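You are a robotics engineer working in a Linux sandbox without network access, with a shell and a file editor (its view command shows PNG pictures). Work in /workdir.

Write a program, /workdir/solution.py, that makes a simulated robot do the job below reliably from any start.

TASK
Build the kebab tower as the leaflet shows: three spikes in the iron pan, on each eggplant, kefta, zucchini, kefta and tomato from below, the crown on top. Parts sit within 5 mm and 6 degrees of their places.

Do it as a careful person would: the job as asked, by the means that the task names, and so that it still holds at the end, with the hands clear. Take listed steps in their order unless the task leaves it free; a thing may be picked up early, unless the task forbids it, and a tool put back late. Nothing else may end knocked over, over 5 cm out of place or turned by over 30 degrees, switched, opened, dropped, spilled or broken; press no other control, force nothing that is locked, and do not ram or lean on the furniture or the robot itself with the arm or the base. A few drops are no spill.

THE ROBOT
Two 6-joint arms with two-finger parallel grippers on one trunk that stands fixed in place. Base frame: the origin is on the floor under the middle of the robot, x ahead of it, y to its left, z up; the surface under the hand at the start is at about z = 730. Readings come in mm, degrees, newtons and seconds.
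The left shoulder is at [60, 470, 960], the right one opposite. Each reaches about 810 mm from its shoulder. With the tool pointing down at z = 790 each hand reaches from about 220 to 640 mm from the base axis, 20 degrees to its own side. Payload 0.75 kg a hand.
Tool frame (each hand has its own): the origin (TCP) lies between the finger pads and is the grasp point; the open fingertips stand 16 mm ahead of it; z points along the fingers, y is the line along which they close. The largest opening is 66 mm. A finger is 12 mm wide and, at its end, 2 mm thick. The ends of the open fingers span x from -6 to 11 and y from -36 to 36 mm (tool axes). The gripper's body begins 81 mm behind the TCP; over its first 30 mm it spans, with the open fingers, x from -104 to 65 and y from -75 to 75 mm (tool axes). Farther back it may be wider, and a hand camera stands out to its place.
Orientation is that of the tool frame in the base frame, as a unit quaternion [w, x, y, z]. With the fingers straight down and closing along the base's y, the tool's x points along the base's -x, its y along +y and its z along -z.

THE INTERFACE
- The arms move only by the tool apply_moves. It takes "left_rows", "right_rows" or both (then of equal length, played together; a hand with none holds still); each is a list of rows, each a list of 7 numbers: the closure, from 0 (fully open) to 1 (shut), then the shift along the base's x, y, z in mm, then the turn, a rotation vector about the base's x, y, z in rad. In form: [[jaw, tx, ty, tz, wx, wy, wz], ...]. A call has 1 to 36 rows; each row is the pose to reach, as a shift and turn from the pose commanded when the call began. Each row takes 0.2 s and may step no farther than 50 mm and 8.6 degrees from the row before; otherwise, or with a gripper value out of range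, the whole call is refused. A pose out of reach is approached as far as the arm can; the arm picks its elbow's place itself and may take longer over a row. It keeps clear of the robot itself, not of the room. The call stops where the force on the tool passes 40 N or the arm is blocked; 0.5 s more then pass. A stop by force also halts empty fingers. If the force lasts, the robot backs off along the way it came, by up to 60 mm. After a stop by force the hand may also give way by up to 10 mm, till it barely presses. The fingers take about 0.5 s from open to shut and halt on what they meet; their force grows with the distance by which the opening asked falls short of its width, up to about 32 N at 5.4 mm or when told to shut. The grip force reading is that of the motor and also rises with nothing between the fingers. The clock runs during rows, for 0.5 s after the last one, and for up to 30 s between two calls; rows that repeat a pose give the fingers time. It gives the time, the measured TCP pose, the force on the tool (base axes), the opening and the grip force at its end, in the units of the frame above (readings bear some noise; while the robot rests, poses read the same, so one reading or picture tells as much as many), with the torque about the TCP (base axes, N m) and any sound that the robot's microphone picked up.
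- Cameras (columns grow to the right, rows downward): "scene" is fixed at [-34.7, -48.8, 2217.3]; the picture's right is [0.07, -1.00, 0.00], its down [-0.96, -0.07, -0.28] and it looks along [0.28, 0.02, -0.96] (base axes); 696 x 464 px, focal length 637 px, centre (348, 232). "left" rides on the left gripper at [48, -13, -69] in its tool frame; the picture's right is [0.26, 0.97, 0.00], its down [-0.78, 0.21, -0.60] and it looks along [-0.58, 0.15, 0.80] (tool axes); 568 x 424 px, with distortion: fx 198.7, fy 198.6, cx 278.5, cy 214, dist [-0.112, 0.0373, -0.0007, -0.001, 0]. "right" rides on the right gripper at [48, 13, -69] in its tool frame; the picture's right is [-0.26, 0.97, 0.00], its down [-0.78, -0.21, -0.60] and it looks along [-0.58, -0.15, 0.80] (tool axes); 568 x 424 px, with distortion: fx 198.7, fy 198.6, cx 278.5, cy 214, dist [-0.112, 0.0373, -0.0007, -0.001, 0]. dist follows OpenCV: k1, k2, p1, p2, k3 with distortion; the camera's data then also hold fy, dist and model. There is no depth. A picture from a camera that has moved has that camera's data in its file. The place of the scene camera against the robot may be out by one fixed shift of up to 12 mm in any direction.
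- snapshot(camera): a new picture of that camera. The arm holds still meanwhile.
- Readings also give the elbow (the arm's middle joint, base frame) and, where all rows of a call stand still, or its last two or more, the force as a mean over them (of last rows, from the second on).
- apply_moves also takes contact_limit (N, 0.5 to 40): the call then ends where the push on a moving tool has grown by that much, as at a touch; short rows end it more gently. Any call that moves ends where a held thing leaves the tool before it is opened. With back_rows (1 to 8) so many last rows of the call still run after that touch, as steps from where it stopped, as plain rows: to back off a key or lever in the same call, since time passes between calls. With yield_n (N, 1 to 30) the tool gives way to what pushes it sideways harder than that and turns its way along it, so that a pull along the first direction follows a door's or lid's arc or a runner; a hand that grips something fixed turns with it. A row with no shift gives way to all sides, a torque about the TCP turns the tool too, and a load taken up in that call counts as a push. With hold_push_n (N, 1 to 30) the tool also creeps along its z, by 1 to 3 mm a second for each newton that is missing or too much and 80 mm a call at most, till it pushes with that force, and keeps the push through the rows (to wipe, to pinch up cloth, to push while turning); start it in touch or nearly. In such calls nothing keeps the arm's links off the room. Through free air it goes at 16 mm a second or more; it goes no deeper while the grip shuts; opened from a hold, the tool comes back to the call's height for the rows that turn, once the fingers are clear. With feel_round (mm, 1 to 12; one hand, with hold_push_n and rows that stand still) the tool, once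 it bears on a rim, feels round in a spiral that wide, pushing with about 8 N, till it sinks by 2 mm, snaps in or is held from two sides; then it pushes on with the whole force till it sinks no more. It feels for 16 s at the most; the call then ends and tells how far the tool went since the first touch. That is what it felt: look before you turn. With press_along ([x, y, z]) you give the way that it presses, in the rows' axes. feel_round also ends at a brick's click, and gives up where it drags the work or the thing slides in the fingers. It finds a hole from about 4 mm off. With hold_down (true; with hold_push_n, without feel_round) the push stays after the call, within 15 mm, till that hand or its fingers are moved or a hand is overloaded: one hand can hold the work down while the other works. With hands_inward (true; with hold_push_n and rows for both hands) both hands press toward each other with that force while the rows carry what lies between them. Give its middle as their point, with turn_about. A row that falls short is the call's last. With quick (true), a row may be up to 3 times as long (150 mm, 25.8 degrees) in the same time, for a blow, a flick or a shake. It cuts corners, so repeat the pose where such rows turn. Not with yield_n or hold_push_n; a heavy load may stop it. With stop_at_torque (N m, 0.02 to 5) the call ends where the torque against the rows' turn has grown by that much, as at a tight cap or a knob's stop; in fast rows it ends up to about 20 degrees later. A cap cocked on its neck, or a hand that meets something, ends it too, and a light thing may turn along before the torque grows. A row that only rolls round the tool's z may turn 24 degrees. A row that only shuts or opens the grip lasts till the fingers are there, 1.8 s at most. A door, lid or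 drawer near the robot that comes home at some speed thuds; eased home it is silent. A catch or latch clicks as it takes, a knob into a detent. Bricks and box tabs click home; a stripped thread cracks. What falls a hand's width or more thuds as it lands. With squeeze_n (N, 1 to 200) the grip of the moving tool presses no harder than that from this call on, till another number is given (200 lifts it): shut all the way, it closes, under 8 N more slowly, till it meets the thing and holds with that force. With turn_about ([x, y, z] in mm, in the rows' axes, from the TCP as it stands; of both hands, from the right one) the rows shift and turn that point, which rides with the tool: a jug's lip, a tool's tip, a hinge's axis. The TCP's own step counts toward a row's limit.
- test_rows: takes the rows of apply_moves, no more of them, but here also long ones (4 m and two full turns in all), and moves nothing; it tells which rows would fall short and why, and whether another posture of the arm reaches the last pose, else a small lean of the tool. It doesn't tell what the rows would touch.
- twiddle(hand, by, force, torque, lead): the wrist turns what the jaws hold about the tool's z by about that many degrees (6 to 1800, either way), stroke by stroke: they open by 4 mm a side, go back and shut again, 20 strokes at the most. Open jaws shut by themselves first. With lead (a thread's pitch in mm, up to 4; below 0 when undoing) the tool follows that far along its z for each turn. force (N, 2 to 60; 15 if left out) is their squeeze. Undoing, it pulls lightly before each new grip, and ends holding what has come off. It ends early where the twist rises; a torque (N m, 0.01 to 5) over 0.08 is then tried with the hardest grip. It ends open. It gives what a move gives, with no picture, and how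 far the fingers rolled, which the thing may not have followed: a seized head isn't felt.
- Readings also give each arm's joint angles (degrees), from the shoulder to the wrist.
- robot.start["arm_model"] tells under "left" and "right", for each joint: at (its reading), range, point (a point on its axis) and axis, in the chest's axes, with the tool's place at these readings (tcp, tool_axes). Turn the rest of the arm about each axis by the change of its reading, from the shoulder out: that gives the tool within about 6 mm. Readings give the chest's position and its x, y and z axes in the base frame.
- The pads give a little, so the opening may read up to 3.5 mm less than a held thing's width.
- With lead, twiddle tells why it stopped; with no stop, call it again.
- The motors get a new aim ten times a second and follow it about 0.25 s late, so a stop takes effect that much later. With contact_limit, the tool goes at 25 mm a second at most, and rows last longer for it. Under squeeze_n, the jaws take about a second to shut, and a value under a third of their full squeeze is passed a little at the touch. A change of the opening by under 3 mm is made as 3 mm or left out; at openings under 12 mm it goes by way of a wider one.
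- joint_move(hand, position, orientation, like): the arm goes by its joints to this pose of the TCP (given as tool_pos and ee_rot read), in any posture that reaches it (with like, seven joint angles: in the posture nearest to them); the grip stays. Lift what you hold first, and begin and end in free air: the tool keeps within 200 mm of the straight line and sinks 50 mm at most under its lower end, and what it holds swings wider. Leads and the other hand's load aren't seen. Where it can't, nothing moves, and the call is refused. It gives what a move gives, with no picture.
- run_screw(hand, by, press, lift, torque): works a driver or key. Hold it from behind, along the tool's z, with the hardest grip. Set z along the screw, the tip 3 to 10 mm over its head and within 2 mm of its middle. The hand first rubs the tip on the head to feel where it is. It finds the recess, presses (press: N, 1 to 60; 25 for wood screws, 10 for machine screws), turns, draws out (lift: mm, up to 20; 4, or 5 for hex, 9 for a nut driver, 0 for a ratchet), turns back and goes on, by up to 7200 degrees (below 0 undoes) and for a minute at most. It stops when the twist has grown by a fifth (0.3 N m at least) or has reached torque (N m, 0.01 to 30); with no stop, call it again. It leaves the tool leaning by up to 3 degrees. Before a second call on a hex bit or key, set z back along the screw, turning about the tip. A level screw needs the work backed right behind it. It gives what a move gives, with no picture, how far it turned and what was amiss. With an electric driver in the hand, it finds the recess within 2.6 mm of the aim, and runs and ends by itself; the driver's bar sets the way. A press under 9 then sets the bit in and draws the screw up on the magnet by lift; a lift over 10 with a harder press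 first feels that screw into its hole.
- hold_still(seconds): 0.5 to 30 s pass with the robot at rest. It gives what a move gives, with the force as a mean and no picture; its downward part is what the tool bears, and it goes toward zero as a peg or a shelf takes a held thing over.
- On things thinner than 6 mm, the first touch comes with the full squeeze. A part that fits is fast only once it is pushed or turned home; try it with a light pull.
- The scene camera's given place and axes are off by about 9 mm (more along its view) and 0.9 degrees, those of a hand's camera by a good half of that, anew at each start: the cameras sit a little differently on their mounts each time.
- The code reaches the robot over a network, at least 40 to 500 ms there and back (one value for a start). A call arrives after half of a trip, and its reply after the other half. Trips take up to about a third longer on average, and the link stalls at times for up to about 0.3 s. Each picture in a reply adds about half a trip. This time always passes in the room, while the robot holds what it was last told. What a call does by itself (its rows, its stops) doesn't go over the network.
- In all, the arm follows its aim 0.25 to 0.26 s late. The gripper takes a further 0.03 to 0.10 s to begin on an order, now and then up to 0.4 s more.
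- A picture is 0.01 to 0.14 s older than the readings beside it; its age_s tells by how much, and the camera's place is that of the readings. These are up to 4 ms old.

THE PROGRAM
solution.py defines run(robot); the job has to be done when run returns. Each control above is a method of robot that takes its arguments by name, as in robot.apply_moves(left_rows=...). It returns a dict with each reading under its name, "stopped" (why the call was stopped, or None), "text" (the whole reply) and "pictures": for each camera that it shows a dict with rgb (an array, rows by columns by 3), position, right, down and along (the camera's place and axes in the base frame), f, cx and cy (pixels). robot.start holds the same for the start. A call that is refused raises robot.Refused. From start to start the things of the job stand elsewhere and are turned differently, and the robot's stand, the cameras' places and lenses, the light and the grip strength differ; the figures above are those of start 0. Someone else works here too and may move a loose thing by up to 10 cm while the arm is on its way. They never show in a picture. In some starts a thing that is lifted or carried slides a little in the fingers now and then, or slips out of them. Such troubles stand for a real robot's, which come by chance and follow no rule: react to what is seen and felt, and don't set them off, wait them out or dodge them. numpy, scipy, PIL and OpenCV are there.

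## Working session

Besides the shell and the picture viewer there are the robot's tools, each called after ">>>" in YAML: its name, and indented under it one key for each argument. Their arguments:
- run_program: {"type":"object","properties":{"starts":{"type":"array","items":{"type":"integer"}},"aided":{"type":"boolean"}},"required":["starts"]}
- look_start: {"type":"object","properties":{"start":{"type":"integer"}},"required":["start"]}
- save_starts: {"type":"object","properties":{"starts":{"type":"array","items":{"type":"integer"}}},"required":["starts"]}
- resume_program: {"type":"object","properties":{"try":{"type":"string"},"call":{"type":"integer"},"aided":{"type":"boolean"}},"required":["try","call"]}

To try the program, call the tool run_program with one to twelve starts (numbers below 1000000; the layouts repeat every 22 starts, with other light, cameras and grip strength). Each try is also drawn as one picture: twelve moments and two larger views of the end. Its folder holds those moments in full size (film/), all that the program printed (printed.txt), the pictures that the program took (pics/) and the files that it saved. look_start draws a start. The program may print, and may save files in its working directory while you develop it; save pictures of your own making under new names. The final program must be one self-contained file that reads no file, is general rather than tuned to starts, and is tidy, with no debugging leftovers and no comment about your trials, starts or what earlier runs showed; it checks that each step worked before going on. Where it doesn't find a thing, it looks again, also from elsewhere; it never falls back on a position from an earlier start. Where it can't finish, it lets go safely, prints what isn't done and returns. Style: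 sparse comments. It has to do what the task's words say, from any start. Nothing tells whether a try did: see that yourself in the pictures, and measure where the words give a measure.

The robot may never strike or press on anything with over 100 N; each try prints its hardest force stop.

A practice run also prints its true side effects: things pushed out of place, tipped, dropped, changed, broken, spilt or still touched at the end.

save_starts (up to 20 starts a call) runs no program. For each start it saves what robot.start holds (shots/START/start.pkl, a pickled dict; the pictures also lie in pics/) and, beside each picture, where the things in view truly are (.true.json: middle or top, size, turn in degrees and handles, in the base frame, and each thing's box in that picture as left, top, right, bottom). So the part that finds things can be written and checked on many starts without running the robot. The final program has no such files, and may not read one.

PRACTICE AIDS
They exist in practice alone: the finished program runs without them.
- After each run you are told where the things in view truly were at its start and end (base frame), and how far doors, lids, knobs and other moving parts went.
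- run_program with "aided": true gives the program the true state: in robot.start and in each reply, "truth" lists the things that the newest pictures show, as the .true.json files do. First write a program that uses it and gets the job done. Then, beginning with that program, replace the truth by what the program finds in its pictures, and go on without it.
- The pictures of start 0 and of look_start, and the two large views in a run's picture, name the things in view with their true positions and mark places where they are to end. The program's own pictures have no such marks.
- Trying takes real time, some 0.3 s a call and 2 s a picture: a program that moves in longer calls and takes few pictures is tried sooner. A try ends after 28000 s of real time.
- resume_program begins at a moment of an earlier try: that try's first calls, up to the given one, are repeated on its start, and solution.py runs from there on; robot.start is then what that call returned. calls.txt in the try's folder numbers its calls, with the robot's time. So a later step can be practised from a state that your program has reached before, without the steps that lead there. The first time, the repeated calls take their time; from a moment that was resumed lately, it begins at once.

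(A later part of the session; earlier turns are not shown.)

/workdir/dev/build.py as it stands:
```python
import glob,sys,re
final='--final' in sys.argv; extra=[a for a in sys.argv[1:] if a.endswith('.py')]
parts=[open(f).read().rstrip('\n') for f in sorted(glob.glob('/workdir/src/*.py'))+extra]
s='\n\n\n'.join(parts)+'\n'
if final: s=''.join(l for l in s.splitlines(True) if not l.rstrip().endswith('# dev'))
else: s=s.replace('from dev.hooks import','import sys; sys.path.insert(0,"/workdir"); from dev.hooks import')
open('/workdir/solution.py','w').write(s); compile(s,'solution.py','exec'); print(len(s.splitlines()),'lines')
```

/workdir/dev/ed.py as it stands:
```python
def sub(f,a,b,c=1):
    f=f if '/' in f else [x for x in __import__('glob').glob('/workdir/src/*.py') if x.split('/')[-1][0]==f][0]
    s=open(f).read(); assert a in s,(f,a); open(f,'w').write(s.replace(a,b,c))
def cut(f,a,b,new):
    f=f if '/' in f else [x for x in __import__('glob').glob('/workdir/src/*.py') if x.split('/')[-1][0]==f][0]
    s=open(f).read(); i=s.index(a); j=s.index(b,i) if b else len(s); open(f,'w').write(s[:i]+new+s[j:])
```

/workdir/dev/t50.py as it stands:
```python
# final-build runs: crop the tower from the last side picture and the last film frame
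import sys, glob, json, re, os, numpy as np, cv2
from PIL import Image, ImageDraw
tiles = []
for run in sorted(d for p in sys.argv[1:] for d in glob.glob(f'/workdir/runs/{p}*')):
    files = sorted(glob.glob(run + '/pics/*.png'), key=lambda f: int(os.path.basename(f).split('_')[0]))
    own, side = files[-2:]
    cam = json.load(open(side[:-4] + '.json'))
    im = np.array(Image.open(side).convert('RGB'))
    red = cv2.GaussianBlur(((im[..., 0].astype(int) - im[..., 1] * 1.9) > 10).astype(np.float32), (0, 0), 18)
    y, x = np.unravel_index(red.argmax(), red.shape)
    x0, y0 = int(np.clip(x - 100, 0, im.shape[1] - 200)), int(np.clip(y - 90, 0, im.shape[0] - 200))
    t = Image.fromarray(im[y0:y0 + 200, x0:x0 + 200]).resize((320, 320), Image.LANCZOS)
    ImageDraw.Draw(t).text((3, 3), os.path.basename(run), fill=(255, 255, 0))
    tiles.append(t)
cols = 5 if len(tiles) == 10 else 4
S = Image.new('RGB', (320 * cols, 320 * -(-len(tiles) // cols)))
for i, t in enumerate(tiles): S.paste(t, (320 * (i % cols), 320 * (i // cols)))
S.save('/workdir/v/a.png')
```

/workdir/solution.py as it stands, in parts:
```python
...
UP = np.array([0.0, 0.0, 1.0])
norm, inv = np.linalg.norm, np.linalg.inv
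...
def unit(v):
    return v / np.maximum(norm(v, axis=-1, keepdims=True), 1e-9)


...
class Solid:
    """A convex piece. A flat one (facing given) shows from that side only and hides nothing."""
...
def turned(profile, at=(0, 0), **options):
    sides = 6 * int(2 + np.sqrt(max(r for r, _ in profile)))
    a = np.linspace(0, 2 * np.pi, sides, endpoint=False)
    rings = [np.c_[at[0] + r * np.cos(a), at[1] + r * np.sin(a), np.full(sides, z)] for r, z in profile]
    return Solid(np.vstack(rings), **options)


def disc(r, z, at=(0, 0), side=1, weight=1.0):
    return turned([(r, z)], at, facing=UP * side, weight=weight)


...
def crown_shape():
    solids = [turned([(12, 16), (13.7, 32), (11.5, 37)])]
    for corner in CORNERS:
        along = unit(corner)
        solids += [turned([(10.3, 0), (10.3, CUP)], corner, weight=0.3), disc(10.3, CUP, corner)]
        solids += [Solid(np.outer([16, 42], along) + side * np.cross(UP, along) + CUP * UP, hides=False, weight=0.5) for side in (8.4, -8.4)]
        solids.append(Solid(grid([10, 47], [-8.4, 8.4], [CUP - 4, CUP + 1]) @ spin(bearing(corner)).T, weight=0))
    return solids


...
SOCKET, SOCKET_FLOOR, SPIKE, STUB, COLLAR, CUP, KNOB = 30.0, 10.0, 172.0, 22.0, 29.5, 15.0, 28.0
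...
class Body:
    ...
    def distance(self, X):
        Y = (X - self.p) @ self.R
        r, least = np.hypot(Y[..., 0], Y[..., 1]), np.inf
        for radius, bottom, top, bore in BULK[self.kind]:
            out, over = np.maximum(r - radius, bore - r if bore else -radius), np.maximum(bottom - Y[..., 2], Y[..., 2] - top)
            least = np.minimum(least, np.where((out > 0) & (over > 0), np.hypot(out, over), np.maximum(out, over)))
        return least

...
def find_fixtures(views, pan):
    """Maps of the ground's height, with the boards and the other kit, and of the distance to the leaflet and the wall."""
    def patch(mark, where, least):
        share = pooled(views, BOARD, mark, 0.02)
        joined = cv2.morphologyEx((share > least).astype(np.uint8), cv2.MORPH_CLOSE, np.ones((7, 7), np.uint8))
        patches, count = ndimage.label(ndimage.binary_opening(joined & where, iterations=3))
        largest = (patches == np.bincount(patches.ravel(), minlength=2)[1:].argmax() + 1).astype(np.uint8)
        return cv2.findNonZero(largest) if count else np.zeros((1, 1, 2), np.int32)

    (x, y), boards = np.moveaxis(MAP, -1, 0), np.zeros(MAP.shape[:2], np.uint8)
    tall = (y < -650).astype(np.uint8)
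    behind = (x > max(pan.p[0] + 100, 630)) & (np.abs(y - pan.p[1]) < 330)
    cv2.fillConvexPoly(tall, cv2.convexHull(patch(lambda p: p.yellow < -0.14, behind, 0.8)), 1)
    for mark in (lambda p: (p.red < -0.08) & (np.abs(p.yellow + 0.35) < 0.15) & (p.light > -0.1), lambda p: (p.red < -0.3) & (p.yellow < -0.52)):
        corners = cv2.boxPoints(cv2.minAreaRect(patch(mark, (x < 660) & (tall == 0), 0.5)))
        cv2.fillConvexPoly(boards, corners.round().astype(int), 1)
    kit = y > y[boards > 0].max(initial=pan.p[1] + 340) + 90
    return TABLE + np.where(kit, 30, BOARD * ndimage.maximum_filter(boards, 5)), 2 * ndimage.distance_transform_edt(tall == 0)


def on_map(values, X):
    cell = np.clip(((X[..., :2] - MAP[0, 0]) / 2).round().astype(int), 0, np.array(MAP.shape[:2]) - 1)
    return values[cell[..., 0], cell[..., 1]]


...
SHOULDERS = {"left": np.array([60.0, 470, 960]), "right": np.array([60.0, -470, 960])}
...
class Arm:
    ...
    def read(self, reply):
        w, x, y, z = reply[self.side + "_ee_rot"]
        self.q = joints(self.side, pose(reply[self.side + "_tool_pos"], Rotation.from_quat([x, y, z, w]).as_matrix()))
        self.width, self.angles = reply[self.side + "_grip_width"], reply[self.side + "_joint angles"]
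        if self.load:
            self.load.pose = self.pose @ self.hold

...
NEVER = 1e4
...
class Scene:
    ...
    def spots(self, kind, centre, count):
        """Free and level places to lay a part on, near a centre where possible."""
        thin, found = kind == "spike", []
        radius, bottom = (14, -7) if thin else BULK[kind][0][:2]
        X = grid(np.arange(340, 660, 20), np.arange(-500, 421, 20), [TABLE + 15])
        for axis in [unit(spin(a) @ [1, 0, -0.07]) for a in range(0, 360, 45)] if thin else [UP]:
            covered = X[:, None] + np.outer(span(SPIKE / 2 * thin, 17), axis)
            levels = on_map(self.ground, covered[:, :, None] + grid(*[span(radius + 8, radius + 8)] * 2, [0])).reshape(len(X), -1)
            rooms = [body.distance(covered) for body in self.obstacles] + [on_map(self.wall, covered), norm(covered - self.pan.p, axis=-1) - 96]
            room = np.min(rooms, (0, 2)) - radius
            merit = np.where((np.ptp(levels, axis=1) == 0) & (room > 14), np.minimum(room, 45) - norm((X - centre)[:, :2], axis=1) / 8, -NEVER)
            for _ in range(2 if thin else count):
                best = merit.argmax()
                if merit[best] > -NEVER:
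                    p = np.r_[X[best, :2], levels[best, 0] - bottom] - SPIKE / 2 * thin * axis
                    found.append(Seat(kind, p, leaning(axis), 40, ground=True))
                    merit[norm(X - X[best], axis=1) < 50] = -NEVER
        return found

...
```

```bash
cd /workdir; cat src/e_arm.py src/f_calib.py | grep -v '# dev$'
```

```text
# ---------------------------------------------------------------- arms

SHOULDERS = {"left": np.array([60.0, 470, 960]), "right": np.array([60.0, -470, 960])}
UPPER_ARM, FOREARM, HAND = np.array([59.55, 0, 300]), 300.0, 199.7
LOWEST, HIGHEST = np.radians([[-120, -70, 22, -160, 10, -168], [120, 69.2, 163, 160, 115, 168]])
STRETCHED, WIDEST = np.radians(20.5), 66.0


class Trouble(Exception):
    """A step has not worked."""


class Stuck(Trouble):
    """What is known of the table allows no next step."""


def about(axis, angle):
    i, j = (axis + 1) % 3, (axis + 2) % 3
    R = np.zeros(np.shape(angle) + (3, 3))
    R[..., axis, axis] = 1
    R[..., i, i] = R[..., j, j] = np.cos(angle)
    R[..., j, i], R[..., i, j] = np.sin(angle), -np.sin(angle)
    return R


def facing(azimuth, tilt):
    """Tool axes for fingers that lean from straight down toward the azimuth, with the camera below them."""
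    return about(2, np.radians(azimuth)) @ about(1, np.radians(180 - np.asarray(tilt)))


def links(side, q):
    upper = about(2, q[..., 0]) @ about(1, q[..., 1])
    lower = upper @ about(1, q[..., 2])
    R = lower @ about(2, q[..., 3]) @ about(1, q[..., 4]) @ about(2, q[..., 5])
    elbow = SHOULDERS[side] + upper @ UPPER_ARM
    wrist = elbow + FOREARM * lower[..., 2]
    return pose(wrist + HAND * R[..., 2], R), wrist, elbow


def joints(side, T):
    d = T[..., :3, 3] - HAND * T[..., :3, 2] - SHOULDERS[side]
    upper, kink = norm(UPPER_ARM), np.arctan2(UPPER_ARM[0], UPPER_ARM[2])
    bend = np.arccos(np.clip(((d * d).sum(-1) - upper ** 2 - FOREARM ** 2) / (2 * upper * FOREARM), -1, 1))
    q1, q3 = np.arctan2(d[..., 1], d[..., 0]), bend + kink
    q2 = np.arctan2(norm(d[..., :2], axis=-1), d[..., 2]) - np.arctan2(FOREARM * np.sin(bend), upper + FOREARM * np.cos(bend)) - kink
    W = about(1, -q2 - q3) @ about(2, -q1) @ T[..., :3, :3]
    q4, q6 = np.arctan2(W[..., 1, 2], W[..., 0, 2]), np.arctan2(W[..., 2, 1], -W[..., 2, 0])
    return np.stack([q1, q2, q3, q4, np.arccos(np.clip(W[..., 2, 2], -1, 1)), q6], -1)


def eased(steps):
    return (1 - np.cos(np.linspace(0, np.pi, steps + 1)[1:])) / 2


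class Arm:
    """Poses here are true ones: readings corrected by the errors that the cameras reveal."""

    def __init__(self, robot, side):
        self.robot, self.side = robot, side
        self.offsets, self.tool = np.zeros(6), np.eye(4)
        self.closure, self.load, self.hold, self.origin = 0.0, None, None, None
        self.read(robot.start)
        picture = robot.start["pictures"][side]
        self.mount, self.cast = inv(self.pose) @ View(picture).pose, colour_cast(picture)
        self.command, self.synced = self.q - self.give(self.q)[0], False

    def read(self, reply):
        w, x, y, z = reply[self.side + "_ee_rot"]
        self.q = joints(self.side, pose(reply[self.side + "_tool_pos"], Rotation.from_quat([x, y, z, w]).as_matrix()))
        self.width, self.angles = reply[self.side + "_grip_width"], reply[self.side + "_joint angles"]
        if self.load:
            self.load.pose = self.pose @ self.hold

    @property
    def pose(self):
        return self.place(self.q)

    def place(self, q):
        return links(self.side, q + self.offsets)[0] @ self.tool

    def solve(self, T):
        return joints(self.side, T @ inv(self.tool)) - self.offsets

    def look(self):
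        view = View(self.robot.snapshot(camera=self.side)["pictures"][self.side], self.cast)
        view.arm, view.q, view.width = self, self.q, self.width
        return self.set_up(view)

    def set_up(self, view):
        T = self.place(view.q)
        view.pose, view.screens = T @ self.mount, [Body("hand", T[:3, 3], T[:3, :3], finger_bulk(view.width), 1.5)]
        return view

    def give(self, q):
        """How far the soft joints sag under the arm's weight, and how far friction makes them trail."""
        T, wrist, elbow = links(self.side, q)
        outward, forearm = about(2, q[..., 0])[..., 0], unit(wrist - elbow)
        a, b, c = (((far - near) * outward).sum(-1) / 300 for near, far in ((SHOULDERS[self.side], elbow), (elbow, wrist), (wrist, T[..., :3, 3])))
        weight, none = np.cross(T[..., :3, 2], -UP), 0 * a
        sag = np.stack([none, 0.15 + 0.99 * a + 0.42 * b + 0.09 * c, 0.51 * b + 0.33 * c - 0.06, 0.38 * (weight * forearm).sum(-1),
                        0.23 * (weight * unit(np.cross(forearm, T[..., :3, 2]))).sum(-1), none], -1)
        return np.radians(sag), np.radians([0.11, 0.16, 0.32, 0.12, 0.18, 0.15] + np.abs(sag) * [0, 0.57, 0.14, 0, 0, 0])

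    def sync(self):
        """Gives the arm an absolute aim, since rows count from an aim that no reading tells."""
        self.command = self.q - self.give(self.q)[0]
        T = links(self.side, self.command)[0]
        x, y, z, w = Rotation.from_matrix(T[:3, :3]).as_quat()
        with suppress(self.robot.Refused):
            self.read(self.robot.joint_move(hand=self.side, position=T[:3, 3].tolist(), orientation=[w, x, y, z], like=list(self.angles)))
            self.synced = True

    def play(self, path):
        """Runs through joint positions, leading each joint by its sag and friction."""
        for part in np.array_split(path, -(-len(path) // 35)):
            ways, (sag, friction) = np.diff([self.q, *part], axis=0), self.give(part)
            commands = part - sag + friction * np.sign(ways) * (np.abs(ways) > 2e-5)
            T, origin = links(self.side, np.vstack([commands, commands[-1]]))[0], links(self.side, self.command)[0]
            rows = np.c_[np.full(len(T), self.closure), T[:, :3, 3] - origin[:3, 3], turn_of(T[:, :3, :3] @ origin[:3, :3].T)]
            try:
                reply = self.robot.apply_moves(**{self.side + "_rows": rows.tolist()})
            except self.robot.Refused as refusal:
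                self.synced = False
                raise Trouble(f"the {self.side} arm refused a move") from refusal
            self.read(reply)
            self.command = commands[-1]
            off = norm(self.pose[:3, 3] - self.place(part[-1])[:3, 3])
            if reply["stopped"] or off > 25 or "out of reach" in reply["text"]:
                self.command, self.synced = self.q - self.give(self.q)[0], False
            if reply["stopped"] or off > 25:
                raise Trouble(f"the {self.side} arm stopped short ({reply['stopped']})")

    def sweep(self, start, goal):
        """Joint positions for a smooth move that is straight in the joints."""
        T = self.place(np.linspace(start, goal, 12))
        length = norm(np.diff(T[:, :3, 3], axis=0), axis=1).max() * 11
        turn = norm(turn_of(T[1:, :3, :3] @ T[:-1, :3, :3].transpose(0, 2, 1)), axis=1).max() * 11
        steps = int(max(length / 25, np.degrees(turn) / 4.5, np.degrees(np.abs(goal - start).max()) / 6)) + 2
        return start + np.outer(eased(steps), goal - start)

    def line(self, start, goal, pace):
        """Joint positions for a smooth move that is straight in space."""
        shift, turn = goal[:3, 3] - start[:3, 3], turn_of(goal[:3, :3] @ start[:3, :3].T)
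        share = eased(int(max(norm(shift) / pace, np.degrees(norm(turn)) / 2.5)) + 2)[:, None]
        return self.solve(pose(start[:3, 3] + share * shift, rot(share * turn) @ start[:3, :3]))

    def glide(self, *goals, pace=12):
        if not self.synced:
            self.sync()
        self.play(np.vstack([self.line(start, goal, pace) for start, goal in zip([self.pose, *goals], goals)]))

    def poise(self, goal, beyond=None):
        """Comes down to a near pose with a run-up that makes the big joints slide, and goes on straight beyond it."""
        if not self.synced:
            self.sync()
        end = self.solve(goal)
        start = end - np.radians([0, 0.8, 0.8, 0, 0, 0])
        if end[2] < STRETCHED:
            raise Stuck(f"the {self.side} arm does not reach so far")
        onward = [] if beyond is None else [self.line(goal, beyond, 4)]
        self.play(np.vstack([self.sweep(self.q, start), start + np.outer(eased(4), end - start), *onward]))

    def take(self, part):
        """Notes how a part sits in the hand: the jaws centre it, and they line a rod up."""
        T, held = inv(self.pose) @ part.pose, GRIP_HEIGHT.get(part.kind, 0) * UP
        R = rot(np.cross(T[:3, 2], unit(T[:3, 2] * [1, part.kind != "spike", 1]))) @ T[:3, :3]
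        self.load, self.hold, self.origin = part, pose(T[:3] @ [*held, 1] * [1, 0, 1] - R @ held, R), part.pose

    def grips(self, kind):
        return max(2, GRIP_WIDTH[kind] - 5) < self.width < GRIP_WIDTH[kind] + 2

    def set_jaws(self, opening):
        """The jaws go to this opening with the next move."""
        self.closure = float(np.clip(1 - opening / WIDEST, 0, 1))

    def grip(self, opening, squeeze=200):
        self.set_jaws(opening)
        rows = [[self.closure, 0, 0, 0, 0, 0, 0]] * (5 if opening == 0 else 2)
        self.read(self.robot.apply_moves(**{self.side + "_rows": rows}, squeeze_n=squeeze))
# ---------------------------------------------------------------- calibration

USUAL_ERRORS = np.array([0, 0, 0, 0, 0, 0, -0.8, -0.3, -1.9, 0, -0.46, 0])
ERROR_SPREAD = np.array([1.5, 1, 1, 3, 1.2, 2.5, 1, 1, 1, 0.3, 0.3, 0.3])


def fit_mount(arm, views):
    """Places the camera on the hand by the fingers that it sees."""
    for view in views:
        view.pose, view.screens = arm.mount, []
    fingers = Body("fingers", np.zeros(3), solids=finger_edges(views[0].width))
    seek(views[::2], fingers, grid(span(18, 1.5), span(12, 1), span(22, 2), [0], [0], [0]))
    refine(views, [(fingers, doubt(5, 5, 0.3, 0.3))])
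    arm.mount = inv(fingers.pose) @ arm.mount


def calibrate(arms, views):
    """Fits the arms' errors so that all views agree on where things lie."""
    def apply(x):
        for arm, errors in zip(arms, USUAL_ERRORS + ERROR_SPREAD * x[:24].reshape(2, 12)):
            arm.offsets, arm.tool = np.radians(errors[:6]), pose(errors[6:9], rot(np.radians(errors[9:])))
        return np.array([view.arm.place(view.q) @ view.arm.mount for view in views])

    def ground(x):
        T = apply(x)[seen_in]
        way = (T[:, :3, :3] @ rays[..., None])[..., 0]
        return T[:, :3, 3] + way * ((level - T[:, 2, 3]) / np.minimum(way[:, 2], -0.1))[:, None]

    def misses(x):
        T, marks = apply(x)[seen_in], x[24:].reshape(-1, 3)
        off = unit(((marks[label] - T[:, :3, 3])[:, None] @ T[:, :3, :3])[:, 0]) - rays
        return np.r_[350 * off[label >= 0].ravel(), x[:24], (marks[:, 2] - level[first]) / np.where(kinds[first] == "pan", 1, 4)]

    x = np.zeros(24)
    for spreads in ((45, 30, 20, 12, 8), (8,)):
        apply(x)
        sightings = []
        for k, view in enumerate(views):
            pan = find_pan([view.arm.set_up(view)])
            sightings += [(k, food.kind, food.p, FOOD[food.kind][1] + 3) for food in find_food(view, thorough=False)]
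            sightings += [(k, "pan", pan.at([0, 0, 20]), 20)] if pan else []
        if len(sightings) < 20:
            raise Trouble("the cameras show too little of the table")
        seen_in, kinds, places, level = map(np.array, zip(*sightings))
        rays, level = np.array([unit((p - views[k].C) @ views[k].R) for k, p in zip(seen_in, places)]), level + TABLE
        far = np.array([max(1, norm(p - views[k].C) / 300) ** 2 for k, p in zip(seen_in, places)])
        i, j = np.nonzero((kinds[:, None] == kinds) & (seen_in[:, None] < seen_in))
        for spread in np.repeat(spreads, 2):
            scale = np.hypot(far[i], far[j])[:, None] * spread
            X = ground(x)
            weight = np.exp(-((X[i] - X[j]) ** 2).sum(1, keepdims=True) / np.minimum(scale, 50) ** 2) / scale
            x = least_squares(lambda x: np.r_[(weight * np.subtract(*ground(x)[[i, j]])).ravel() * 3, x], x[:24], max_nfev=6).x
        X, label, first = ground(x), np.full(len(kinds), -1), []
        for k in np.argsort(far):
            group = (label < 0) & (kinds == kinds[k]) & (norm(X - X[k], axis=1) < np.minimum(10 + 8 * far, 35))
            if label[k] < 0 and group.sum() > 1:
                label[group] = len(first)
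                first.append(k)
        fit = least_squares(misses, np.r_[x, X[first].ravel()], loss="soft_l1", max_nfev=25)
        x = fit.x[:24]
    apply(x)
    for view in views:
        view.arm.set_up(view)
```

```bash
cd /workdir/dev; python3 - <<'E'
from ed import *
sub('b','''        along = unit(corner)
        solids += [turned([(10.3, 0), (10.3, CUP)], corner, weight=0.3), disc(10.3, CUP, corner)]
        solids += [Solid(np.outer([16, 42], along) + side * np.cross(UP, along) + CUP * UP, hides=False, weight=0.5) for side in (8.4, -8.4)]
''','''        spoke, across = np.outer([16, 42], unit(corner)) + CUP * UP, np.cross(UP, unit(corner))
        solids += [turned([(10.3, 0), (10.3, CUP)], corner, weight=0.3), disc(10.3, CUP, corner)]
        solids += [Solid(spoke + side * across, hides=False, weight=0.5) for side in (8.4, -8.4)]
''')
sub('d','''    for mark in (lambda p: (p.red < -0.08) & (np.abs(p.yellow + 0.35) < 0.15) & (p.light > -0.1), lambda p: (p.red < -0.3) & (p.yellow < -0.52)):
''','''    for mark in (lambda p: (p.red < -0.08) & (np.abs(p.yellow + 0.35) < 0.15) & (p.light > -0.1),
                 lambda p: (p.red < -0.3) & (p.yellow < -0.52)):
''')
sub('e','''        a, b, c = (((far - near) * outward).sum(-1) / 300 for near, far in ((SHOULDERS[self.side], elbow), (elbow, wrist), (wrist, T[..., :3, 3])))
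''','''        a, b, c = ((link * outward).sum(-1) / 300 for link in (elbow - SHOULDERS[self.side], wrist - elbow, T[..., :3, 3] - wrist))
''')
sub('g','''            rooms = [body.distance(covered) for body in self.obstacles] + [on_map(self.wall, covered), norm(covered - self.pan.p, axis=-1) - 96]
            room = np.min(rooms, (0, 2)) - radius
            merit = np.where((np.ptp(levels, axis=1) == 0) & (room > 14), np.minimum(room, 45) - norm((X - centre)[:, :2], axis=1) / 8, -NEVER)
''','''            rooms = [on_map(self.wall, covered), norm(covered - self.pan.p, axis=-1) - 96]
            room = np.min(rooms + [body.distance(covered) for body in self.obstacles], (0, 2)) - radius
            free = (np.ptp(levels, axis=1) == 0) & (room > 14)
            merit = np.where(free, np.minimum(room, 45) - norm((X - centre)[:, :2], axis=1) / 8, -NEVER)
''')
E
cd /workdir; python3 dev/build.py --final; python3 dev/lint.py | grep -v "unused methods"; cp solution.py /tmp/solution_032.py; grep -nE "open\(|\.pkl|dev\.|note\(|show\(|trace\(|truth" solution.py; python3 -c "import ast;ast.parse(open('solution.py').read())"; md5sum solution.py
```

```text
1676 lines
unused top: ['run']
attrs never read: set()
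long lines: []
comments: ['# ---------------------------------------------------------------- shapes', '# Outer radius, bottom, top and bore of the cylinders that a hand has to keep clear of.', '# ---------------------------------------------------------------- pictures and model fitting', '# ---------------------------------------------------------------- finding things on the table', '# ---------------------------------------------------------------- arms', '# ---------------------------------------------------------------- calibration', '# ---------------------------------------------------------------- planning', 'STAND = (186.0, 833.0)  # front and top of the space that the robot keeps free round its own stand', '# ---------------------------------------------------------------- the job', '# ---- moving', '# ---- knowing what lies where', '# ---- taking and laying down', '# ---- fitting a part to the tower', '# ---- the whole']
ea798844996ccc7798c1493b7910229b  solution.py
```

>>> run_program:
  starts: [37,38,39,40,41,42,43,44,45,46,47]

```text
start 37: the program ran to its end; ended at 877 s after 455 calls; force stops 0; side effects: none; picture: runs/032_start37/film.png
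truly, at the start (base frame, mm): iron drip pan middle [530.0, -40.0, 745.0], turned -90.0 degrees; steel spike middle [635.0, -196.0, 820.0], turned -100.0 degrees; steel spike middle [626.0, -250.0, 820.0], turned -100.0 degrees; steel spike middle [616.0, -304.0, 820.0], turned -100.0 degrees; eggplant round middle [693.0, 395.0, 741.0], turned -44.0 degrees; eggplant round middle [322.0, 176.0, 741.0], turned -138.0 degrees; eggplant round middle [676.0, 94.0, 741.0], turned 175.0 degrees; kefta patty middle [377.0, -263.0, 750.0], turned 36.0 degrees; kefta patty middle [506.0, -282.0, 750.0], turned 76.0 degrees; kefta patty middle [397.0, -366.0, 750.0], turned 81.0 degrees; zucchini round middle [560.0, 243.0, 748.0], turned 163.0 degrees; zucchini round middle [682.0, 170.0, 740.0], turned 160.0 degrees; zucchini round middle [423.0, 97.0, 748.0], turned 152.0 degrees; kefta patty middle [327.0, -163.0, 742.0], turned 134.0 degrees; kefta patty middle [491.0, -480.0, 742.0], turned 2.0 degrees; kefta patty middle [382.0, -490.0, 742.0], turned -12.0 degrees
truly, at the end (base frame, mm): iron drip pan middle [530.0, -40.0, 745.0], turned -90.0 degrees; steel spike middle [505.0, 3.0, 826.0], turned -47.0 degrees; eggplant round middle [504.0, 4.0, 781.0], turned -134.0 degrees; eggplant round middle [580.0, -39.0, 781.0], turned -149.0 degrees; eggplant round middle [505.0, -83.0, 781.0], turned 175.0 degrees; kefta patty middle [506.0, -83.0, 848.0], turned -42.0 degrees; kefta patty middle [504.0, -83.0, 804.0], turned 153.0 degrees; kefta patty middle [506.0, 3.0, 848.0], turned -16.0 degrees; zucchini round middle [506.0, 3.0, 826.0], turned 175.0 degrees; zucchini round middle [504.0, -84.0, 826.0], turned 147.0 degrees; zucchini round middle [579.0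, -40.0, 826.0], turned 159.0 degrees; kefta patty middle [506.0, 3.0, 804.0], turned 145.0 degrees; kefta patty middle [579.0, -39.0, 804.0], turned 146.0 degrees; kefta patty middle [580.0, -40.0, 848.0], turned 163.0 degrees; small tomato middle [505.0, -84.0, 875.0], turned 63.0 degrees; small tomato middle [505.0, 4.0, 875.0], turned 126.0 degrees
The tower is built.

start 38: the program ran to its end; ended at 876 s after 448 calls; force stops 0; side effects: none; picture: runs/032_start38/film.png
truly, at the start (base frame, mm): iron drip pan middle [405.0, -28.0, 745.0], turned -176.0 degrees; steel spike middle [575.0, -134.0, 820.0], turned -83.0 degrees; steel spike middle [582.0, -188.0, 820.0], turned -83.0 degrees; steel spike middle [589.0, -243.0, 820.0], turned -83.0 degrees; eggplant round middle [353.0, 126.0, 747.0], turned 138.0 degrees; eggplant round middle [474.0, 158.0, 749.0], turned -4.0 degrees; eggplant round middle [561.0, 315.0, 749.0], turned 51.0 degrees; kefta patty middle [577.0, -334.0, 742.0], turned -89.0 degrees; kefta patty middle [351.0, -495.0, 742.0], turned -155.0 degrees; kefta patty middle [395.0, -372.0, 750.0], turned 85.0 degrees; zucchini round middle [364.0, 247.0, 748.0], turned -74.0 degrees; zucchini round middle [675.0, 181.0, 740.0], turned -170.0 degrees; zucchini round middle [499.0, 392.0, 740.0], turned 121.0 degrees; kefta patty middle [426.0, -288.0, 750.0], turned 91.0 degrees; kefta patty middle [695.0, -269.0, 742.0], turned -167.0 degrees; kefta patty middle [332.0, -172.0, 746.0], turned 38.0 degrees
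truly, at the end (base frame, mm): iron drip pan middle [405.0, -28.0, 745.0], turned -176.0 degrees; steel spike middle [447.0, 0.0, 826.0], turned -34.0 degrees; steel spike middle [360.0, -6.0, 826.0], turned -21.0 degrees; steel spike middle [409.0, -78.0, 826.0], turned -51.0 degrees; eggplant round middle [410.0, -78.0, 781.0], turned 134.0 degrees; eggplant round middle [446.0, 0.0, 781.0], turned -94.0 degrees; eggplant round middle [360.0, -6.0, 781.0], turned -14.0 degrees; kefta patty middle [410.0, -78.0, 804.0], turned -83.0 degrees; kefta patty middle [447.0, 0.0, 848.0], turned 127.0 degrees; kefta patty middle [360.0, -6.0, 848.0], turned 25.0 degrees; zucchini round middle [446.0, 0.0, 826.0], turned 149.0 degrees; zucchini round middle [409.0, -78.0, 826.0], turned 179.0 degrees; zucchini round middle [360.0, -6.0, 826.0], turned 31.0 degrees; kefta patty middle [409.0, -79.0, 848.0], turned 36.0 degrees; kefta patty middle [360.0, -7.0, 804.0], turned -143.0 degrees; kefta patty middle [447.0, 0.0, 804.0], turned 24.0 degrees
The tower is built.

start 39: the program ran to its end; ended at 960 s after 524 calls; force stops 0; side effects: none; picture: runs/032_start39/film.png
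truly, at the start (base frame, mm): iron drip pan middle [585.0, -42.0, 745.0], turned 174.0 degrees; steel spike middle [624.0, -199.0, 820.0], turned -78.0 degrees; steel spike middle [636.0, -253.0, 820.0], turned -78.0 degrees; steel spike middle [648.0, -307.0, 820.0], turned -78.0 degrees; eggplant round middle [334.0, 299.0, 741.0], turned -137.0 degrees; eggplant round middle [405.0, 215.0, 749.0], turned -23.0 degrees; eggplant round middle [453.0, 109.0, 749.0], turned 94.0 degrees; kefta patty middle [392.0, -272.0, 750.0], turned 64.0 degrees; kefta patty middle [449.0, -496.0, 742.0], turned 57.0 degrees; kefta patty middle [366.0, -505.0, 742.0], turned 75.0 degrees; zucchini round middle [344.0, 380.0, 740.0], turned 131.0 degrees; zucchini round middle [610.0, 342.0, 746.0], turned 122.0 degrees; zucchini round middle [650.0, 128.0, 740.0], turned -145.0 degrees; kefta patty middle [420.0, -47.0, 742.0], turned 146.0 degrees; kefta patty middle [477.0, -366.0, 750.0], turned 82.0 degrees; kefta patty middle [314.0, -338.0, 742.0], turned 174.0 degrees
truly, at the end (base frame, mm): iron drip pan middle [585.0, -42.0, 745.0], turned 174.0 degrees; steel spike middle [545.0, -12.0, 826.0], turned -35.0 degrees; eggplant round middle [630.0, -22.0, 781.0], turned -59.0 degrees; eggplant round middle [544.0, -13.0, 781.0], turned 56.0 degrees; eggplant round middle [579.0, -91.0, 781.0], turned 88.0 degrees; kefta patty middle [545.0, -12.0, 804.0], turned -32.0 degrees; kefta patty middle [545.0, -12.0, 848.0], turned -153.0 degrees; kefta patty middle [580.0, -91.0, 848.0], turned -128.0 degrees; zucchini round middle [581.0, -91.0, 826.0], turned -32.0 degrees; zucchini round middle [631.0, -21.0, 826.0], turned 29.0 degrees; zucchini round middle [544.0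, -13.0, 826.0], turned 179.0 degrees; kefta patty middle [580.0, -91.0, 804.0], turned 92.0 degrees; kefta patty middle [630.0, -22.0, 804.0], turned 11.0 degrees; kefta patty middle [631.0, -21.0, 848.0], turned 57.0 degrees; small tomato middle [544.0, -12.0, 875.0], turned -136.0 degrees; small tomato middle [630.0, -22.0, 875.0], turned 10.0 degrees
The tower is built.

start 40: the program ran to its end; ended at 1057 s after 466 calls; force stops 0; side effects: none; picture: runs/032_start40/film.png
truly, at the start (base frame, mm): iron drip pan middle [454.0, 13.0, 745.0], turned 2.0 degrees; steel spike middle [575.0, -162.0, 820.0], turned -70.0 degrees; steel spike middle [594.0, -214.0, 820.0], turned -70.0 degrees; steel spike middle [613.0, -265.0, 820.0], turned -70.0 degrees; eggplant round middle [412.0, 430.0, 741.0], turned -147.0 degrees; eggplant round middle [286.0, 310.0, 741.0], turned 84.0 degrees; eggplant round middle [625.0, 296.0, 741.0], turned -2.0 degrees; kefta patty middle [328.0, -249.0, 750.0], turned -66.0 degrees; kefta patty middle [341.0, -452.0, 742.0], turned -138.0 degrees; kefta patty middle [462.0, -470.0, 742.0], turned 168.0 degrees; zucchini round middle [505.0, 435.0, 740.0], turned 149.0 degrees; zucchini round middle [628.0, 383.0, 740.0], turned 114.0 degrees; zucchini round middle [303.0, 62.0, 740.0], turned 78.0 degrees; kefta patty middle [471.0, -132.0, 750.0], turned 13.0 degrees; kefta patty middle [494.0, -362.0, 748.0], turned -4.0 degrees; kefta patty middle [327.0, -331.0, 750.0], turned 60.0 degrees
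truly, at the end (base frame, mm): iron drip pan middle [454.0, 13.0, 745.0], turned 2.0 degrees; steel spike middle [453.0, 62.0, 826.0], turned -48.0 degrees; eggplant round middle [498.0, -12.0, 781.0], turned 94.0 degrees; eggplant round middle [412.0, -13.0, 781.0], turned -153.0 degrees; eggplant round middle [453.0, 63.0, 781.0], turned -20.0 degrees; kefta patty middle [413.0, -15.0, 848.0], turned -157.0 degrees; kefta patty middle [454.0, 62.0, 848.0], turned 11.0 degrees; kefta patty middle [499.0, -12.0, 804.0], turned -35.0 degrees; zucchini round middle [412.0, -14.0, 826.0], turned 39.0 degrees; zucchini round middle [454.0, 63.0, 826.0], turned 84.0 degrees; zucchini round middle [498.0, -11.0, 826.0], turned 122.0 degrees; kefta patty middle [454.0, 62.0, 804.0], turned -24.0 degrees; kefta patty middle [412.0, -14.0, 804.0], turned 67.0 degrees; kefta patty middle [498.0, -12.0, 848.0], turned -153.0 degrees; small tomato middle [497.0, -11.0, 875.0], turned -8.0 degrees; small tomato middle [412.0, -15.0, 875.0], turned -140.0 degrees
The tower is built.

start 41: the program ran to its end; ended at 1155 s after 526 calls; force stops 0; side effects: none; picture: runs/032_start41/film.png
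truly, at the start (base frame, mm): iron drip pan middle [480.0, -90.0, 745.0], turned -90.0 degrees; steel spike middle [605.0, -279.0, 820.0], turned -99.0 degrees; steel spike middle [596.0, -333.0, 820.0], turned -99.0 degrees; steel spike middle [588.0, -388.0, 820.0], turned -99.0 degrees; eggplant round middle [290.0, 151.0, 745.0], turned -142.0 degrees; eggplant round middle [624.0, 239.0, 741.0], turned 160.0 degrees; eggplant round middle [323.0, 75.0, 749.0], turned -8.0 degrees; kefta patty middle [449.0, -226.0, 750.0], turned -2.0 degrees; kefta patty middle [623.0, -118.0, 742.0], turned -100.0 degrees; kefta patty middle [451.0, -295.0, 750.0], turned -156.0 degrees; zucchini round middle [320.0, -47.0, 740.0], turned 24.0 degrees; zucchini round middle [497.0, 55.0, 748.0], turned -156.0 degrees; zucchini round middle [604.0, 105.0, 740.0], turned 90.0 degrees; kefta patty middle [340.0, -547.0, 742.0], turned -100.0 degrees; kefta patty middle [276.0, -346.0, 742.0], turned -33.0 degrees; kefta patty middle [443.0, -542.0, 742.0], turned -16.0 degrees
truly, at the end (base frame, mm): iron drip pan middle [480.0, -90.0, 745.0], turned -90.0 degrees; eggplant round middle [455.0, -133.0, 781.0], turned 128.0 degrees; eggplant round middle [454.0, -46.0, 781.0], turned 154.0 degrees; eggplant round middle [529.0, -90.0, 781.0], turned -9.0 degrees; kefta patty middle [531.0, -90.0, 804.0], turned -15.0 degrees; kefta patty middle [455.0, -133.0, 804.0], turned -82.0 degrees; kefta patty middle [456.0, -46.0, 804.0], turned -84.0 degrees; zucchini round middle [529.0, -89.0, 826.0], turned 59.0 degrees; zucchini round middle [455.0, -132.0, 826.0], turned -132.0 degrees; zucchini round middle [454.0, -47.0, 826.0], turned 71.0 degrees; kefta patty middle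 [456.0, -46.0, 848.0], turned 99.0 degrees; kefta patty middle [529.0, -90.0, 848.0], turned -111.0 degrees; kefta patty middle [456.0, -134.0, 848.0], turned 116.0 degrees; small tomato middle [456.0, -47.0, 875.0], turned 155.0 degrees; small tomato middle [455.0, -134.0, 875.0], turned 154.0 degrees; small tomato middle [530.0, -89.0, 875.0], turned -95.0 degrees
Trying again, since the left arm does not reach so far.
The tower is built.

start 42: the program ran to its end; ended at 1009 s after 466 calls; force stops 0; side effects: none; picture: runs/032_start42/film.png
truly, at the start (base frame, mm): iron drip pan middle [449.0, -103.0, 745.0], turned -91.0 degrees; steel spike middle [544.0, -257.0, 820.0], turned -96.0 degrees; steel spike middle [539.0, -312.0, 820.0], turned -96.0 degrees; steel spike middle [534.0, -366.0, 820.0], turned -96.0 degrees; eggplant round middle [427.0, 293.0, 748.0], turned 2.0 degrees; eggplant round middle [279.0, 202.0, 741.0], turned 144.0 degrees; eggplant round middle [644.0, 247.0, 741.0], turned 142.0 degrees; kefta patty middle [372.0, -562.0, 742.0], turned -86.0 degrees; kefta patty middle [649.0, -337.0, 742.0], turned 49.0 degrees; kefta patty middle [370.0, -487.0, 747.0], turned 79.0 degrees; zucchini round middle [591.0, 337.0, 740.0], turned -43.0 degrees; zucchini round middle [489.0, 155.0, 748.0], turned -91.0 degrees; zucchini round middle [293.0, -7.0, 740.0], turned 131.0 degrees; kefta patty middle [446.0, -309.0, 750.0], turned 173.0 degrees; kefta patty middle [297.0, -169.0, 742.0], turned 91.0 degrees; kefta patty middle [475.0, -452.0, 750.0], turned -63.0 degrees
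truly, at the end (base frame, mm): iron drip pan middle [449.0, -103.0, 745.0], turned -91.0 degrees; eggplant round middle [423.0, -146.0, 781.0], turned -113.0 degrees; eggplant round middle [499.0, -104.0, 781.0], turned 159.0 degrees; eggplant round middle [424.0, -59.0, 781.0], turned 112.0 degrees; kefta patty middle [499.0, -103.0, 848.0], turned 87.0 degrees; kefta patty middle [423.0, -146.0, 804.0], turned 79.0 degrees; kefta patty middle [425.0, -58.0, 848.0], turned -112.0 degrees; zucchini round middle [424.0, -59.0, 826.0], turned -115.0 degrees; zucchini round middle [423.0, -146.0, 826.0], turned -60.0 degrees; zucchini round middle [499.0, -104.0, 826.0], turned 132.0 degrees; kefta patty middle [422.0, -145.0, 848.0], turned 154.0 degrees; kefta patty middle [425.0, -60.0, 804.0], turned 104.0 degrees; kefta patty middle [499.0, -105.0, 804.0], turned 27.0 degrees; small tomato middle [422.0, -145.0, 875.0], turned 134.0 degrees; small tomato middle [499.0, -103.0, 875.0], turned 132.0 degrees; small tomato middle [424.0, -58.0, 875.0], turned -122.0 degrees
The tower is built.

start 43: the program ran to its end; ended at 1120 s after 476 calls; force stops 0; side effects: none; picture: runs/032_start43/film.png
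truly, at the start (base frame, mm): iron drip pan middle [508.0, -2.0, 745.0], turned -93.0 degrees; steel spike middle [549.0, -167.0, 820.0], turned -73.0 degrees; steel spike middle [565.0, -220.0, 820.0], turned -73.0 degrees; steel spike middle [580.0, -272.0, 820.0], turned -73.0 degrees; eggplant round middle [354.0, 394.0, 747.0], turned -119.0 degrees; eggplant round middle [430.0, 263.0, 749.0], turned 161.0 degrees; eggplant round middle [276.0, 299.0, 741.0], turned -72.0 degrees; kefta patty middle [278.0, -91.0, 742.0], turned 121.0 degrees; kefta patty middle [337.0, -243.0, 750.0], turned 156.0 degrees; kefta patty middle [405.0, -298.0, 750.0], turned -152.0 degrees; zucchini round middle [468.0, 421.0, 740.0], turned -129.0 degrees; zucchini round middle [350.0, 93.0, 740.0], turned 83.0 degrees; zucchini round middle [595.0, 388.0, 740.0], turned 126.0 degrees; kefta patty middle [467.0, -381.0, 747.0], turned 160.0 degrees; kefta patty middle [298.0, -4.0, 742.0], turned -30.0 degrees; kefta patty middle [272.0, -333.0, 745.0], turned -33.0 degrees
truly, at the end (base frame, mm): iron drip pan middle [508.0, -2.0, 745.0], turned -93.0 degrees; eggplant round middle [481.0, -46.0, 781.0], turned 116.0 degrees; eggplant round middle [484.0, 41.0, 781.0], turned -133.0 degrees; eggplant round middle [557.0, -4.0, 781.0], turned 24.0 degrees; kefta patty middle [485.0, 43.0, 804.0], turned 156.0 degrees; kefta patty middle [481.0, -45.0, 848.0], turned -102.0 degrees; kefta patty middle [485.0, 42.0, 848.0], turned 100.0 degrees; zucchini round middle [557.0, -5.0, 826.0], turned 76.0 degrees; zucchini round middle [480.0, -45.0, 826.0], turned 64.0 degrees; zucchini round middle [485.0, 41.0, 826.0], turned 90.0 degrees; kefta patty middle [559.0,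 -4.0, 804.0], turned -118.0 degrees; kefta patty middle [480.0, -46.0, 804.0], turned 4.0 degrees; kefta patty middle [558.0, -5.0, 848.0], turned -147.0 degrees; small tomato middle [557.0, -4.0, 875.0], turned -71.0 degrees; small tomato middle [485.0, 41.0, 875.0], turned -164.0 degrees; small tomato middle [481.0, -44.0, 875.0], turned -44.0 degrees
The tower is built.

start 44: the program ran to its end; ended at 1056 s after 468 calls; force stops 0; side effects: none; picture: runs/032_start44/film.png
truly, at the start (base frame, mm): iron drip pan middle [496.0, 5.0, 745.0], turned -81.0 degrees; steel spike middle [571.0, -156.0, 820.0], turned -81.0 degrees; steel spike middle [579.0, -211.0, 820.0], turned -81.0 degrees; steel spike middle [588.0, -265.0, 820.0], turned -81.0 degrees; eggplant round middle [303.0, 396.0, 746.0], turned 58.0 degrees; eggplant round middle [320.0, 110.0, 741.0], turned -89.0 degrees; eggplant round middle [365.0, 247.0, 749.0], turned 28.0 degrees; kefta patty middle [293.0, -132.0, 746.0], turned 128.0 degrees; kefta patty middle [352.0, -449.0, 742.0], turned 75.0 degrees; kefta patty middle [333.0, -47.0, 742.0], turned -134.0 degrees; zucchini round middle [479.0, 328.0, 748.0], turned -91.0 degrees; zucchini round middle [635.0, 355.0, 740.0], turned -5.0 degrees; zucchini round middle [278.0, 25.0, 740.0], turned 161.0 degrees; kefta patty middle [269.0, -271.0, 742.0], turned 27.0 degrees; kefta patty middle [473.0, -423.0, 742.0], turned -164.0 degrees; kefta patty middle [342.0, -338.0, 750.0], turned -169.0 degrees
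truly, at the end (base frame, mm): iron drip pan middle [496.0, 5.0, 745.0], turned -81.0 degrees; eggplant round middle [465.0, 44.0, 781.0], turned -75.0 degrees; eggplant round middle [478.0, -40.0, 781.0], turned -107.0 degrees; eggplant round middle [547.0, 12.0, 781.0], turned 81.0 degrees; kefta patty middle [546.0, 12.0, 804.0], turned -179.0 degrees; kefta patty middle [546.0, 13.0, 848.0], turned 21.0 degrees; kefta patty middle [465.0, 45.0, 804.0], turned -129.0 degrees; zucchini round middle [547.0, 13.0, 826.0], turned 131.0 degrees; zucchini round middle [466.0, 44.0, 826.0], turned -46.0 degrees; zucchini round middle [477.0, -41.0, 826.0], turned 119.0 degrees; kefta patty middle [478.0, -41.0, 848.0], turned -87.0 degrees; kefta patty middle [478.0, -41.0, 804.0], turned 149.0 degrees; kefta patty middle [466.0, 44.0, 848.0], turned 88.0 degrees; small tomato middle [477.0, -40.0, 875.0], turned 70.0 degrees; small tomato middle [545.0, 14.0, 875.0], turned -17.0 degrees; small tomato middle [465.0, 45.0, 875.0], turned -110.0 degrees
Trying again, since this grip does not suit the eggplant as it lies.
The tower is built.

start 45: the program ran to its end; ended at 952 s after 446 calls; force stops 0; side effects: none; picture: runs/032_start45/film.png
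truly, at the start (base frame, mm): iron drip pan middle [479.0, 25.0, 745.0], turned -89.0 degrees; steel spike middle [543.0, -139.0, 820.0], turned -99.0 degrees; steel spike middle [535.0, -193.0, 820.0], turned -99.0 degrees; steel spike middle [527.0, -247.0, 820.0], turned -99.0 degrees; eggplant round middle [273.0, 401.0, 741.0], turned -132.0 degrees; eggplant round middle [366.0, 238.0, 749.0], turned 97.0 degrees; eggplant round middle [536.0, 263.0, 749.0], turned 41.0 degrees; kefta patty middle [429.0, -313.0, 750.0], turned -3.0 degrees; kefta patty middle [364.0, -460.0, 742.0], turned -84.0 degrees; kefta patty middle [711.0, -237.0, 742.0], turned 138.0 degrees; zucchini round middle [682.0, 311.0, 740.0], turned -46.0 degrees; zucchini round middle [270.0, 238.0, 740.0], turned -172.0 degrees; zucchini round middle [323.0, 87.0, 740.0], turned 173.0 degrees; kefta patty middle [293.0, 2.0, 742.0], turned 11.0 degrees; kefta patty middle [322.0, -67.0, 742.0], turned -77.0 degrees; kefta patty middle [465.0, -440.0, 742.0], turned -145.0 degrees
truly, at the end (base frame, mm): iron drip pan middle [479.0, 25.0, 745.0], turned -89.0 degrees; eggplant round middle [455.0, -18.0, 781.0], turned 114.0 degrees; eggplant round middle [530.0, 26.0, 781.0], turned -65.0 degrees; eggplant round middle [454.0, 68.0, 781.0], turned 63.0 degrees; kefta patty middle [455.0, -18.0, 804.0], turned -69.0 degrees; kefta patty middle [454.0, 68.0, 848.0], turned -140.0 degrees; kefta patty middle [530.0, 25.0, 848.0], turned 179.0 degrees; zucchini round middle [528.0, 26.0, 826.0], turned -100.0 degrees; zucchini round middle [453.0, 69.0, 826.0], turned -59.0 degrees; zucchini round middle [454.0, -19.0, 826.0], turned 155.0 degrees; kefta patty middle [529.0, 27.0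, 804.0], turned 52.0 degrees; kefta patty middle [454.0, 69.0, 804.0], turned -47.0 degrees; kefta patty middle [454.0, -19.0, 848.0], turned 167.0 degrees; small tomato middle [452.0, 68.0, 875.0], turned -165.0 degrees; small tomato middle [529.0, 25.0, 875.0], turned 122.0 degrees; small tomato middle [455.0, -19.0, 875.0], turned 102.0 degrees
The tower is built.

start 46: the program ran to its end; ended at 1065 s after 462 calls; force stops 0; side effects: none; picture: runs/032_start46/film.png
truly, at the start (base frame, mm): iron drip pan middle [480.0, 10.0, 745.0], turned -90.0 degrees; steel spike middle [567.0, -148.0, 820.0], turned -98.0 degrees; steel spike middle [560.0, -202.0, 820.0], turned -98.0 degrees; steel spike middle [553.0, -257.0, 820.0], turned -98.0 degrees; eggplant round middle [420.0, 223.0, 749.0], turned -175.0 degrees; eggplant round middle [326.0, 174.0, 741.0], turned 4.0 degrees; eggplant round middle [330.0, -21.0, 741.0], turned 43.0 degrees; kefta patty middle [327.0, 71.0, 742.0], turned 97.0 degrees; kefta patty middle [297.0, -273.0, 748.0], turned 151.0 degrees; kefta patty middle [396.0, -384.0, 746.0], turned -4.0 degrees; zucchini round middle [635.0, 98.0, 740.0], turned -109.0 degrees; zucchini round middle [497.0, 269.0, 748.0], turned 28.0 degrees; zucchini round middle [473.0, 440.0, 740.0], turned 77.0 degrees; kefta patty middle [267.0, -184.0, 742.0], turned 81.0 degrees; kefta patty middle [481.0, -370.0, 747.0], turned -95.0 degrees; kefta patty middle [484.0, -271.0, 747.0], turned 155.0 degrees
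truly, at the end (base frame, mm): iron drip pan middle [480.0, 10.0, 745.0], turned -90.0 degrees; steel spike middle [455.0, 54.0, 826.0], turned -24.0 degrees; eggplant round middle [531.0, 10.0, 781.0], turned -144.0 degrees; eggplant round middle [455.0, 54.0, 781.0], turned 86.0 degrees; eggplant round middle [456.0, -34.0, 781.0], turned -4.0 degrees; kefta patty middle [454.0, 53.0, 804.0], turned 163.0 degrees; kefta patty middle [531.0, 11.0, 848.0], turned 14.0 degrees; kefta patty middle [455.0, -32.0, 848.0], turned 132.0 degrees; zucchini round middle [529.0, 10.0, 826.0], turned -141.0 degrees; zucchini round middle [455.0, 52.0, 826.0], turned 46.0 degrees; zucchini round middle [455.0, -32.0, 826.0], turned -68.0 degrees; kefta patty middle [455.0, 54.0, 848.0], turned -10.0 degrees; kefta patty middle [456.0, -33.0, 804.0], turned -14.0 degrees; kefta patty middle [531.0, 11.0, 804.0], turned -149.0 degrees; small tomato middle [455.0, -34.0, 875.0], turned 15.0 degrees; small tomato middle [529.0, 10.0, 875.0], turned -103.0 degrees
The tower is built.

start 47: the program ran to its end; ended at 1137 s after 520 calls; force stops 0; side effects: none; picture: runs/032_start47/film.png
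truly, at the start (base frame, mm): iron drip pan middle [553.0, 5.0, 745.0], turned -94.0 degrees; steel spike middle [587.0, -142.0, 820.0], turned -79.0 degrees; steel spike middle [598.0, -196.0, 820.0], turned -79.0 degrees; steel spike middle [608.0, -250.0, 820.0], turned -79.0 degrees; eggplant round middle [358.0, 58.0, 741.0], turned 112.0 degrees; eggplant round middle [506.0, 318.0, 749.0], turned 161.0 degrees; eggplant round middle [317.0, 312.0, 741.0], turned 75.0 degrees; kefta patty middle [340.0, -28.0, 742.0], turned 96.0 degrees; kefta patty middle [416.0, -452.0, 742.0], turned 141.0 degrees; kefta patty middle [347.0, -257.0, 748.0], turned -52.0 degrees; zucchini round middle [666.0, 147.0, 740.0], turned -180.0 degrees; zucchini round middle [614.0, 434.0, 740.0], turned -17.0 degrees; zucchini round middle [459.0, 151.0, 748.0], turned -57.0 degrees; kefta patty middle [479.0, -324.0, 750.0], turned -4.0 degrees; kefta patty middle [347.0, -103.0, 742.0], turned -144.0 degrees; kefta patty middle [544.0, -418.0, 742.0], turned 121.0 degrees
truly, at the end (base frame, mm): iron drip pan middle [553.0, 5.0, 745.0], turned -94.0 degrees; eggplant round middle [526.0, -37.0, 781.0], turned 83.0 degrees; eggplant round middle [530.0, 49.0, 781.0], turned 65.0 degrees; eggplant round middle [603.0, 1.0, 781.0], turned -69.0 degrees; kefta patty middle [601.0, 1.0, 804.0], turned 150.0 degrees; kefta patty middle [602.0, 1.0, 848.0], turned 81.0 degrees; kefta patty middle [531.0, 50.0, 848.0], turned 153.0 degrees; zucchini round middle [524.0, -36.0, 826.0], turned -157.0 degrees; zucchini round middle [532.0, 49.0, 826.0], turned -102.0 degrees; zucchini round middle [603.0, 0.0, 826.0], turned -10.0 degrees; kefta patty middle [525.0, -37.0,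 848.0], turned -65.0 degrees; kefta patty middle [532.0, 49.0, 804.0], turned -132.0 degrees; kefta patty middle [526.0, -37.0, 804.0], turned 95.0 degrees; small tomato middle [530.0, 49.0, 875.0], turned -33.0 degrees; small tomato middle [602.0, 0.0, 875.0], turned -178.0 degrees; small tomato middle [525.0, -38.0, 875.0], turned -12.0 degrees
Trying again, since the left arm does not reach so far.
The tower is built.
```

```bash
cd /workdir; python3 dev/t50.py 032; ls runs/032_start37; grep -il -E "thud|left the tool|slid|fell|drop" runs/032_*/calls.txt runs/032_*/printed.txt; head -5 runs/032_start37/calls.txt
```

```text
calls.txt
film
film.png
pics
printed.txt
solution.py
1 0.9 s joint_move
2 3.3 s apply_moves
3 4.2 s joint_move
4 8.2 s apply_moves
5 10.6 s apply_moves
```

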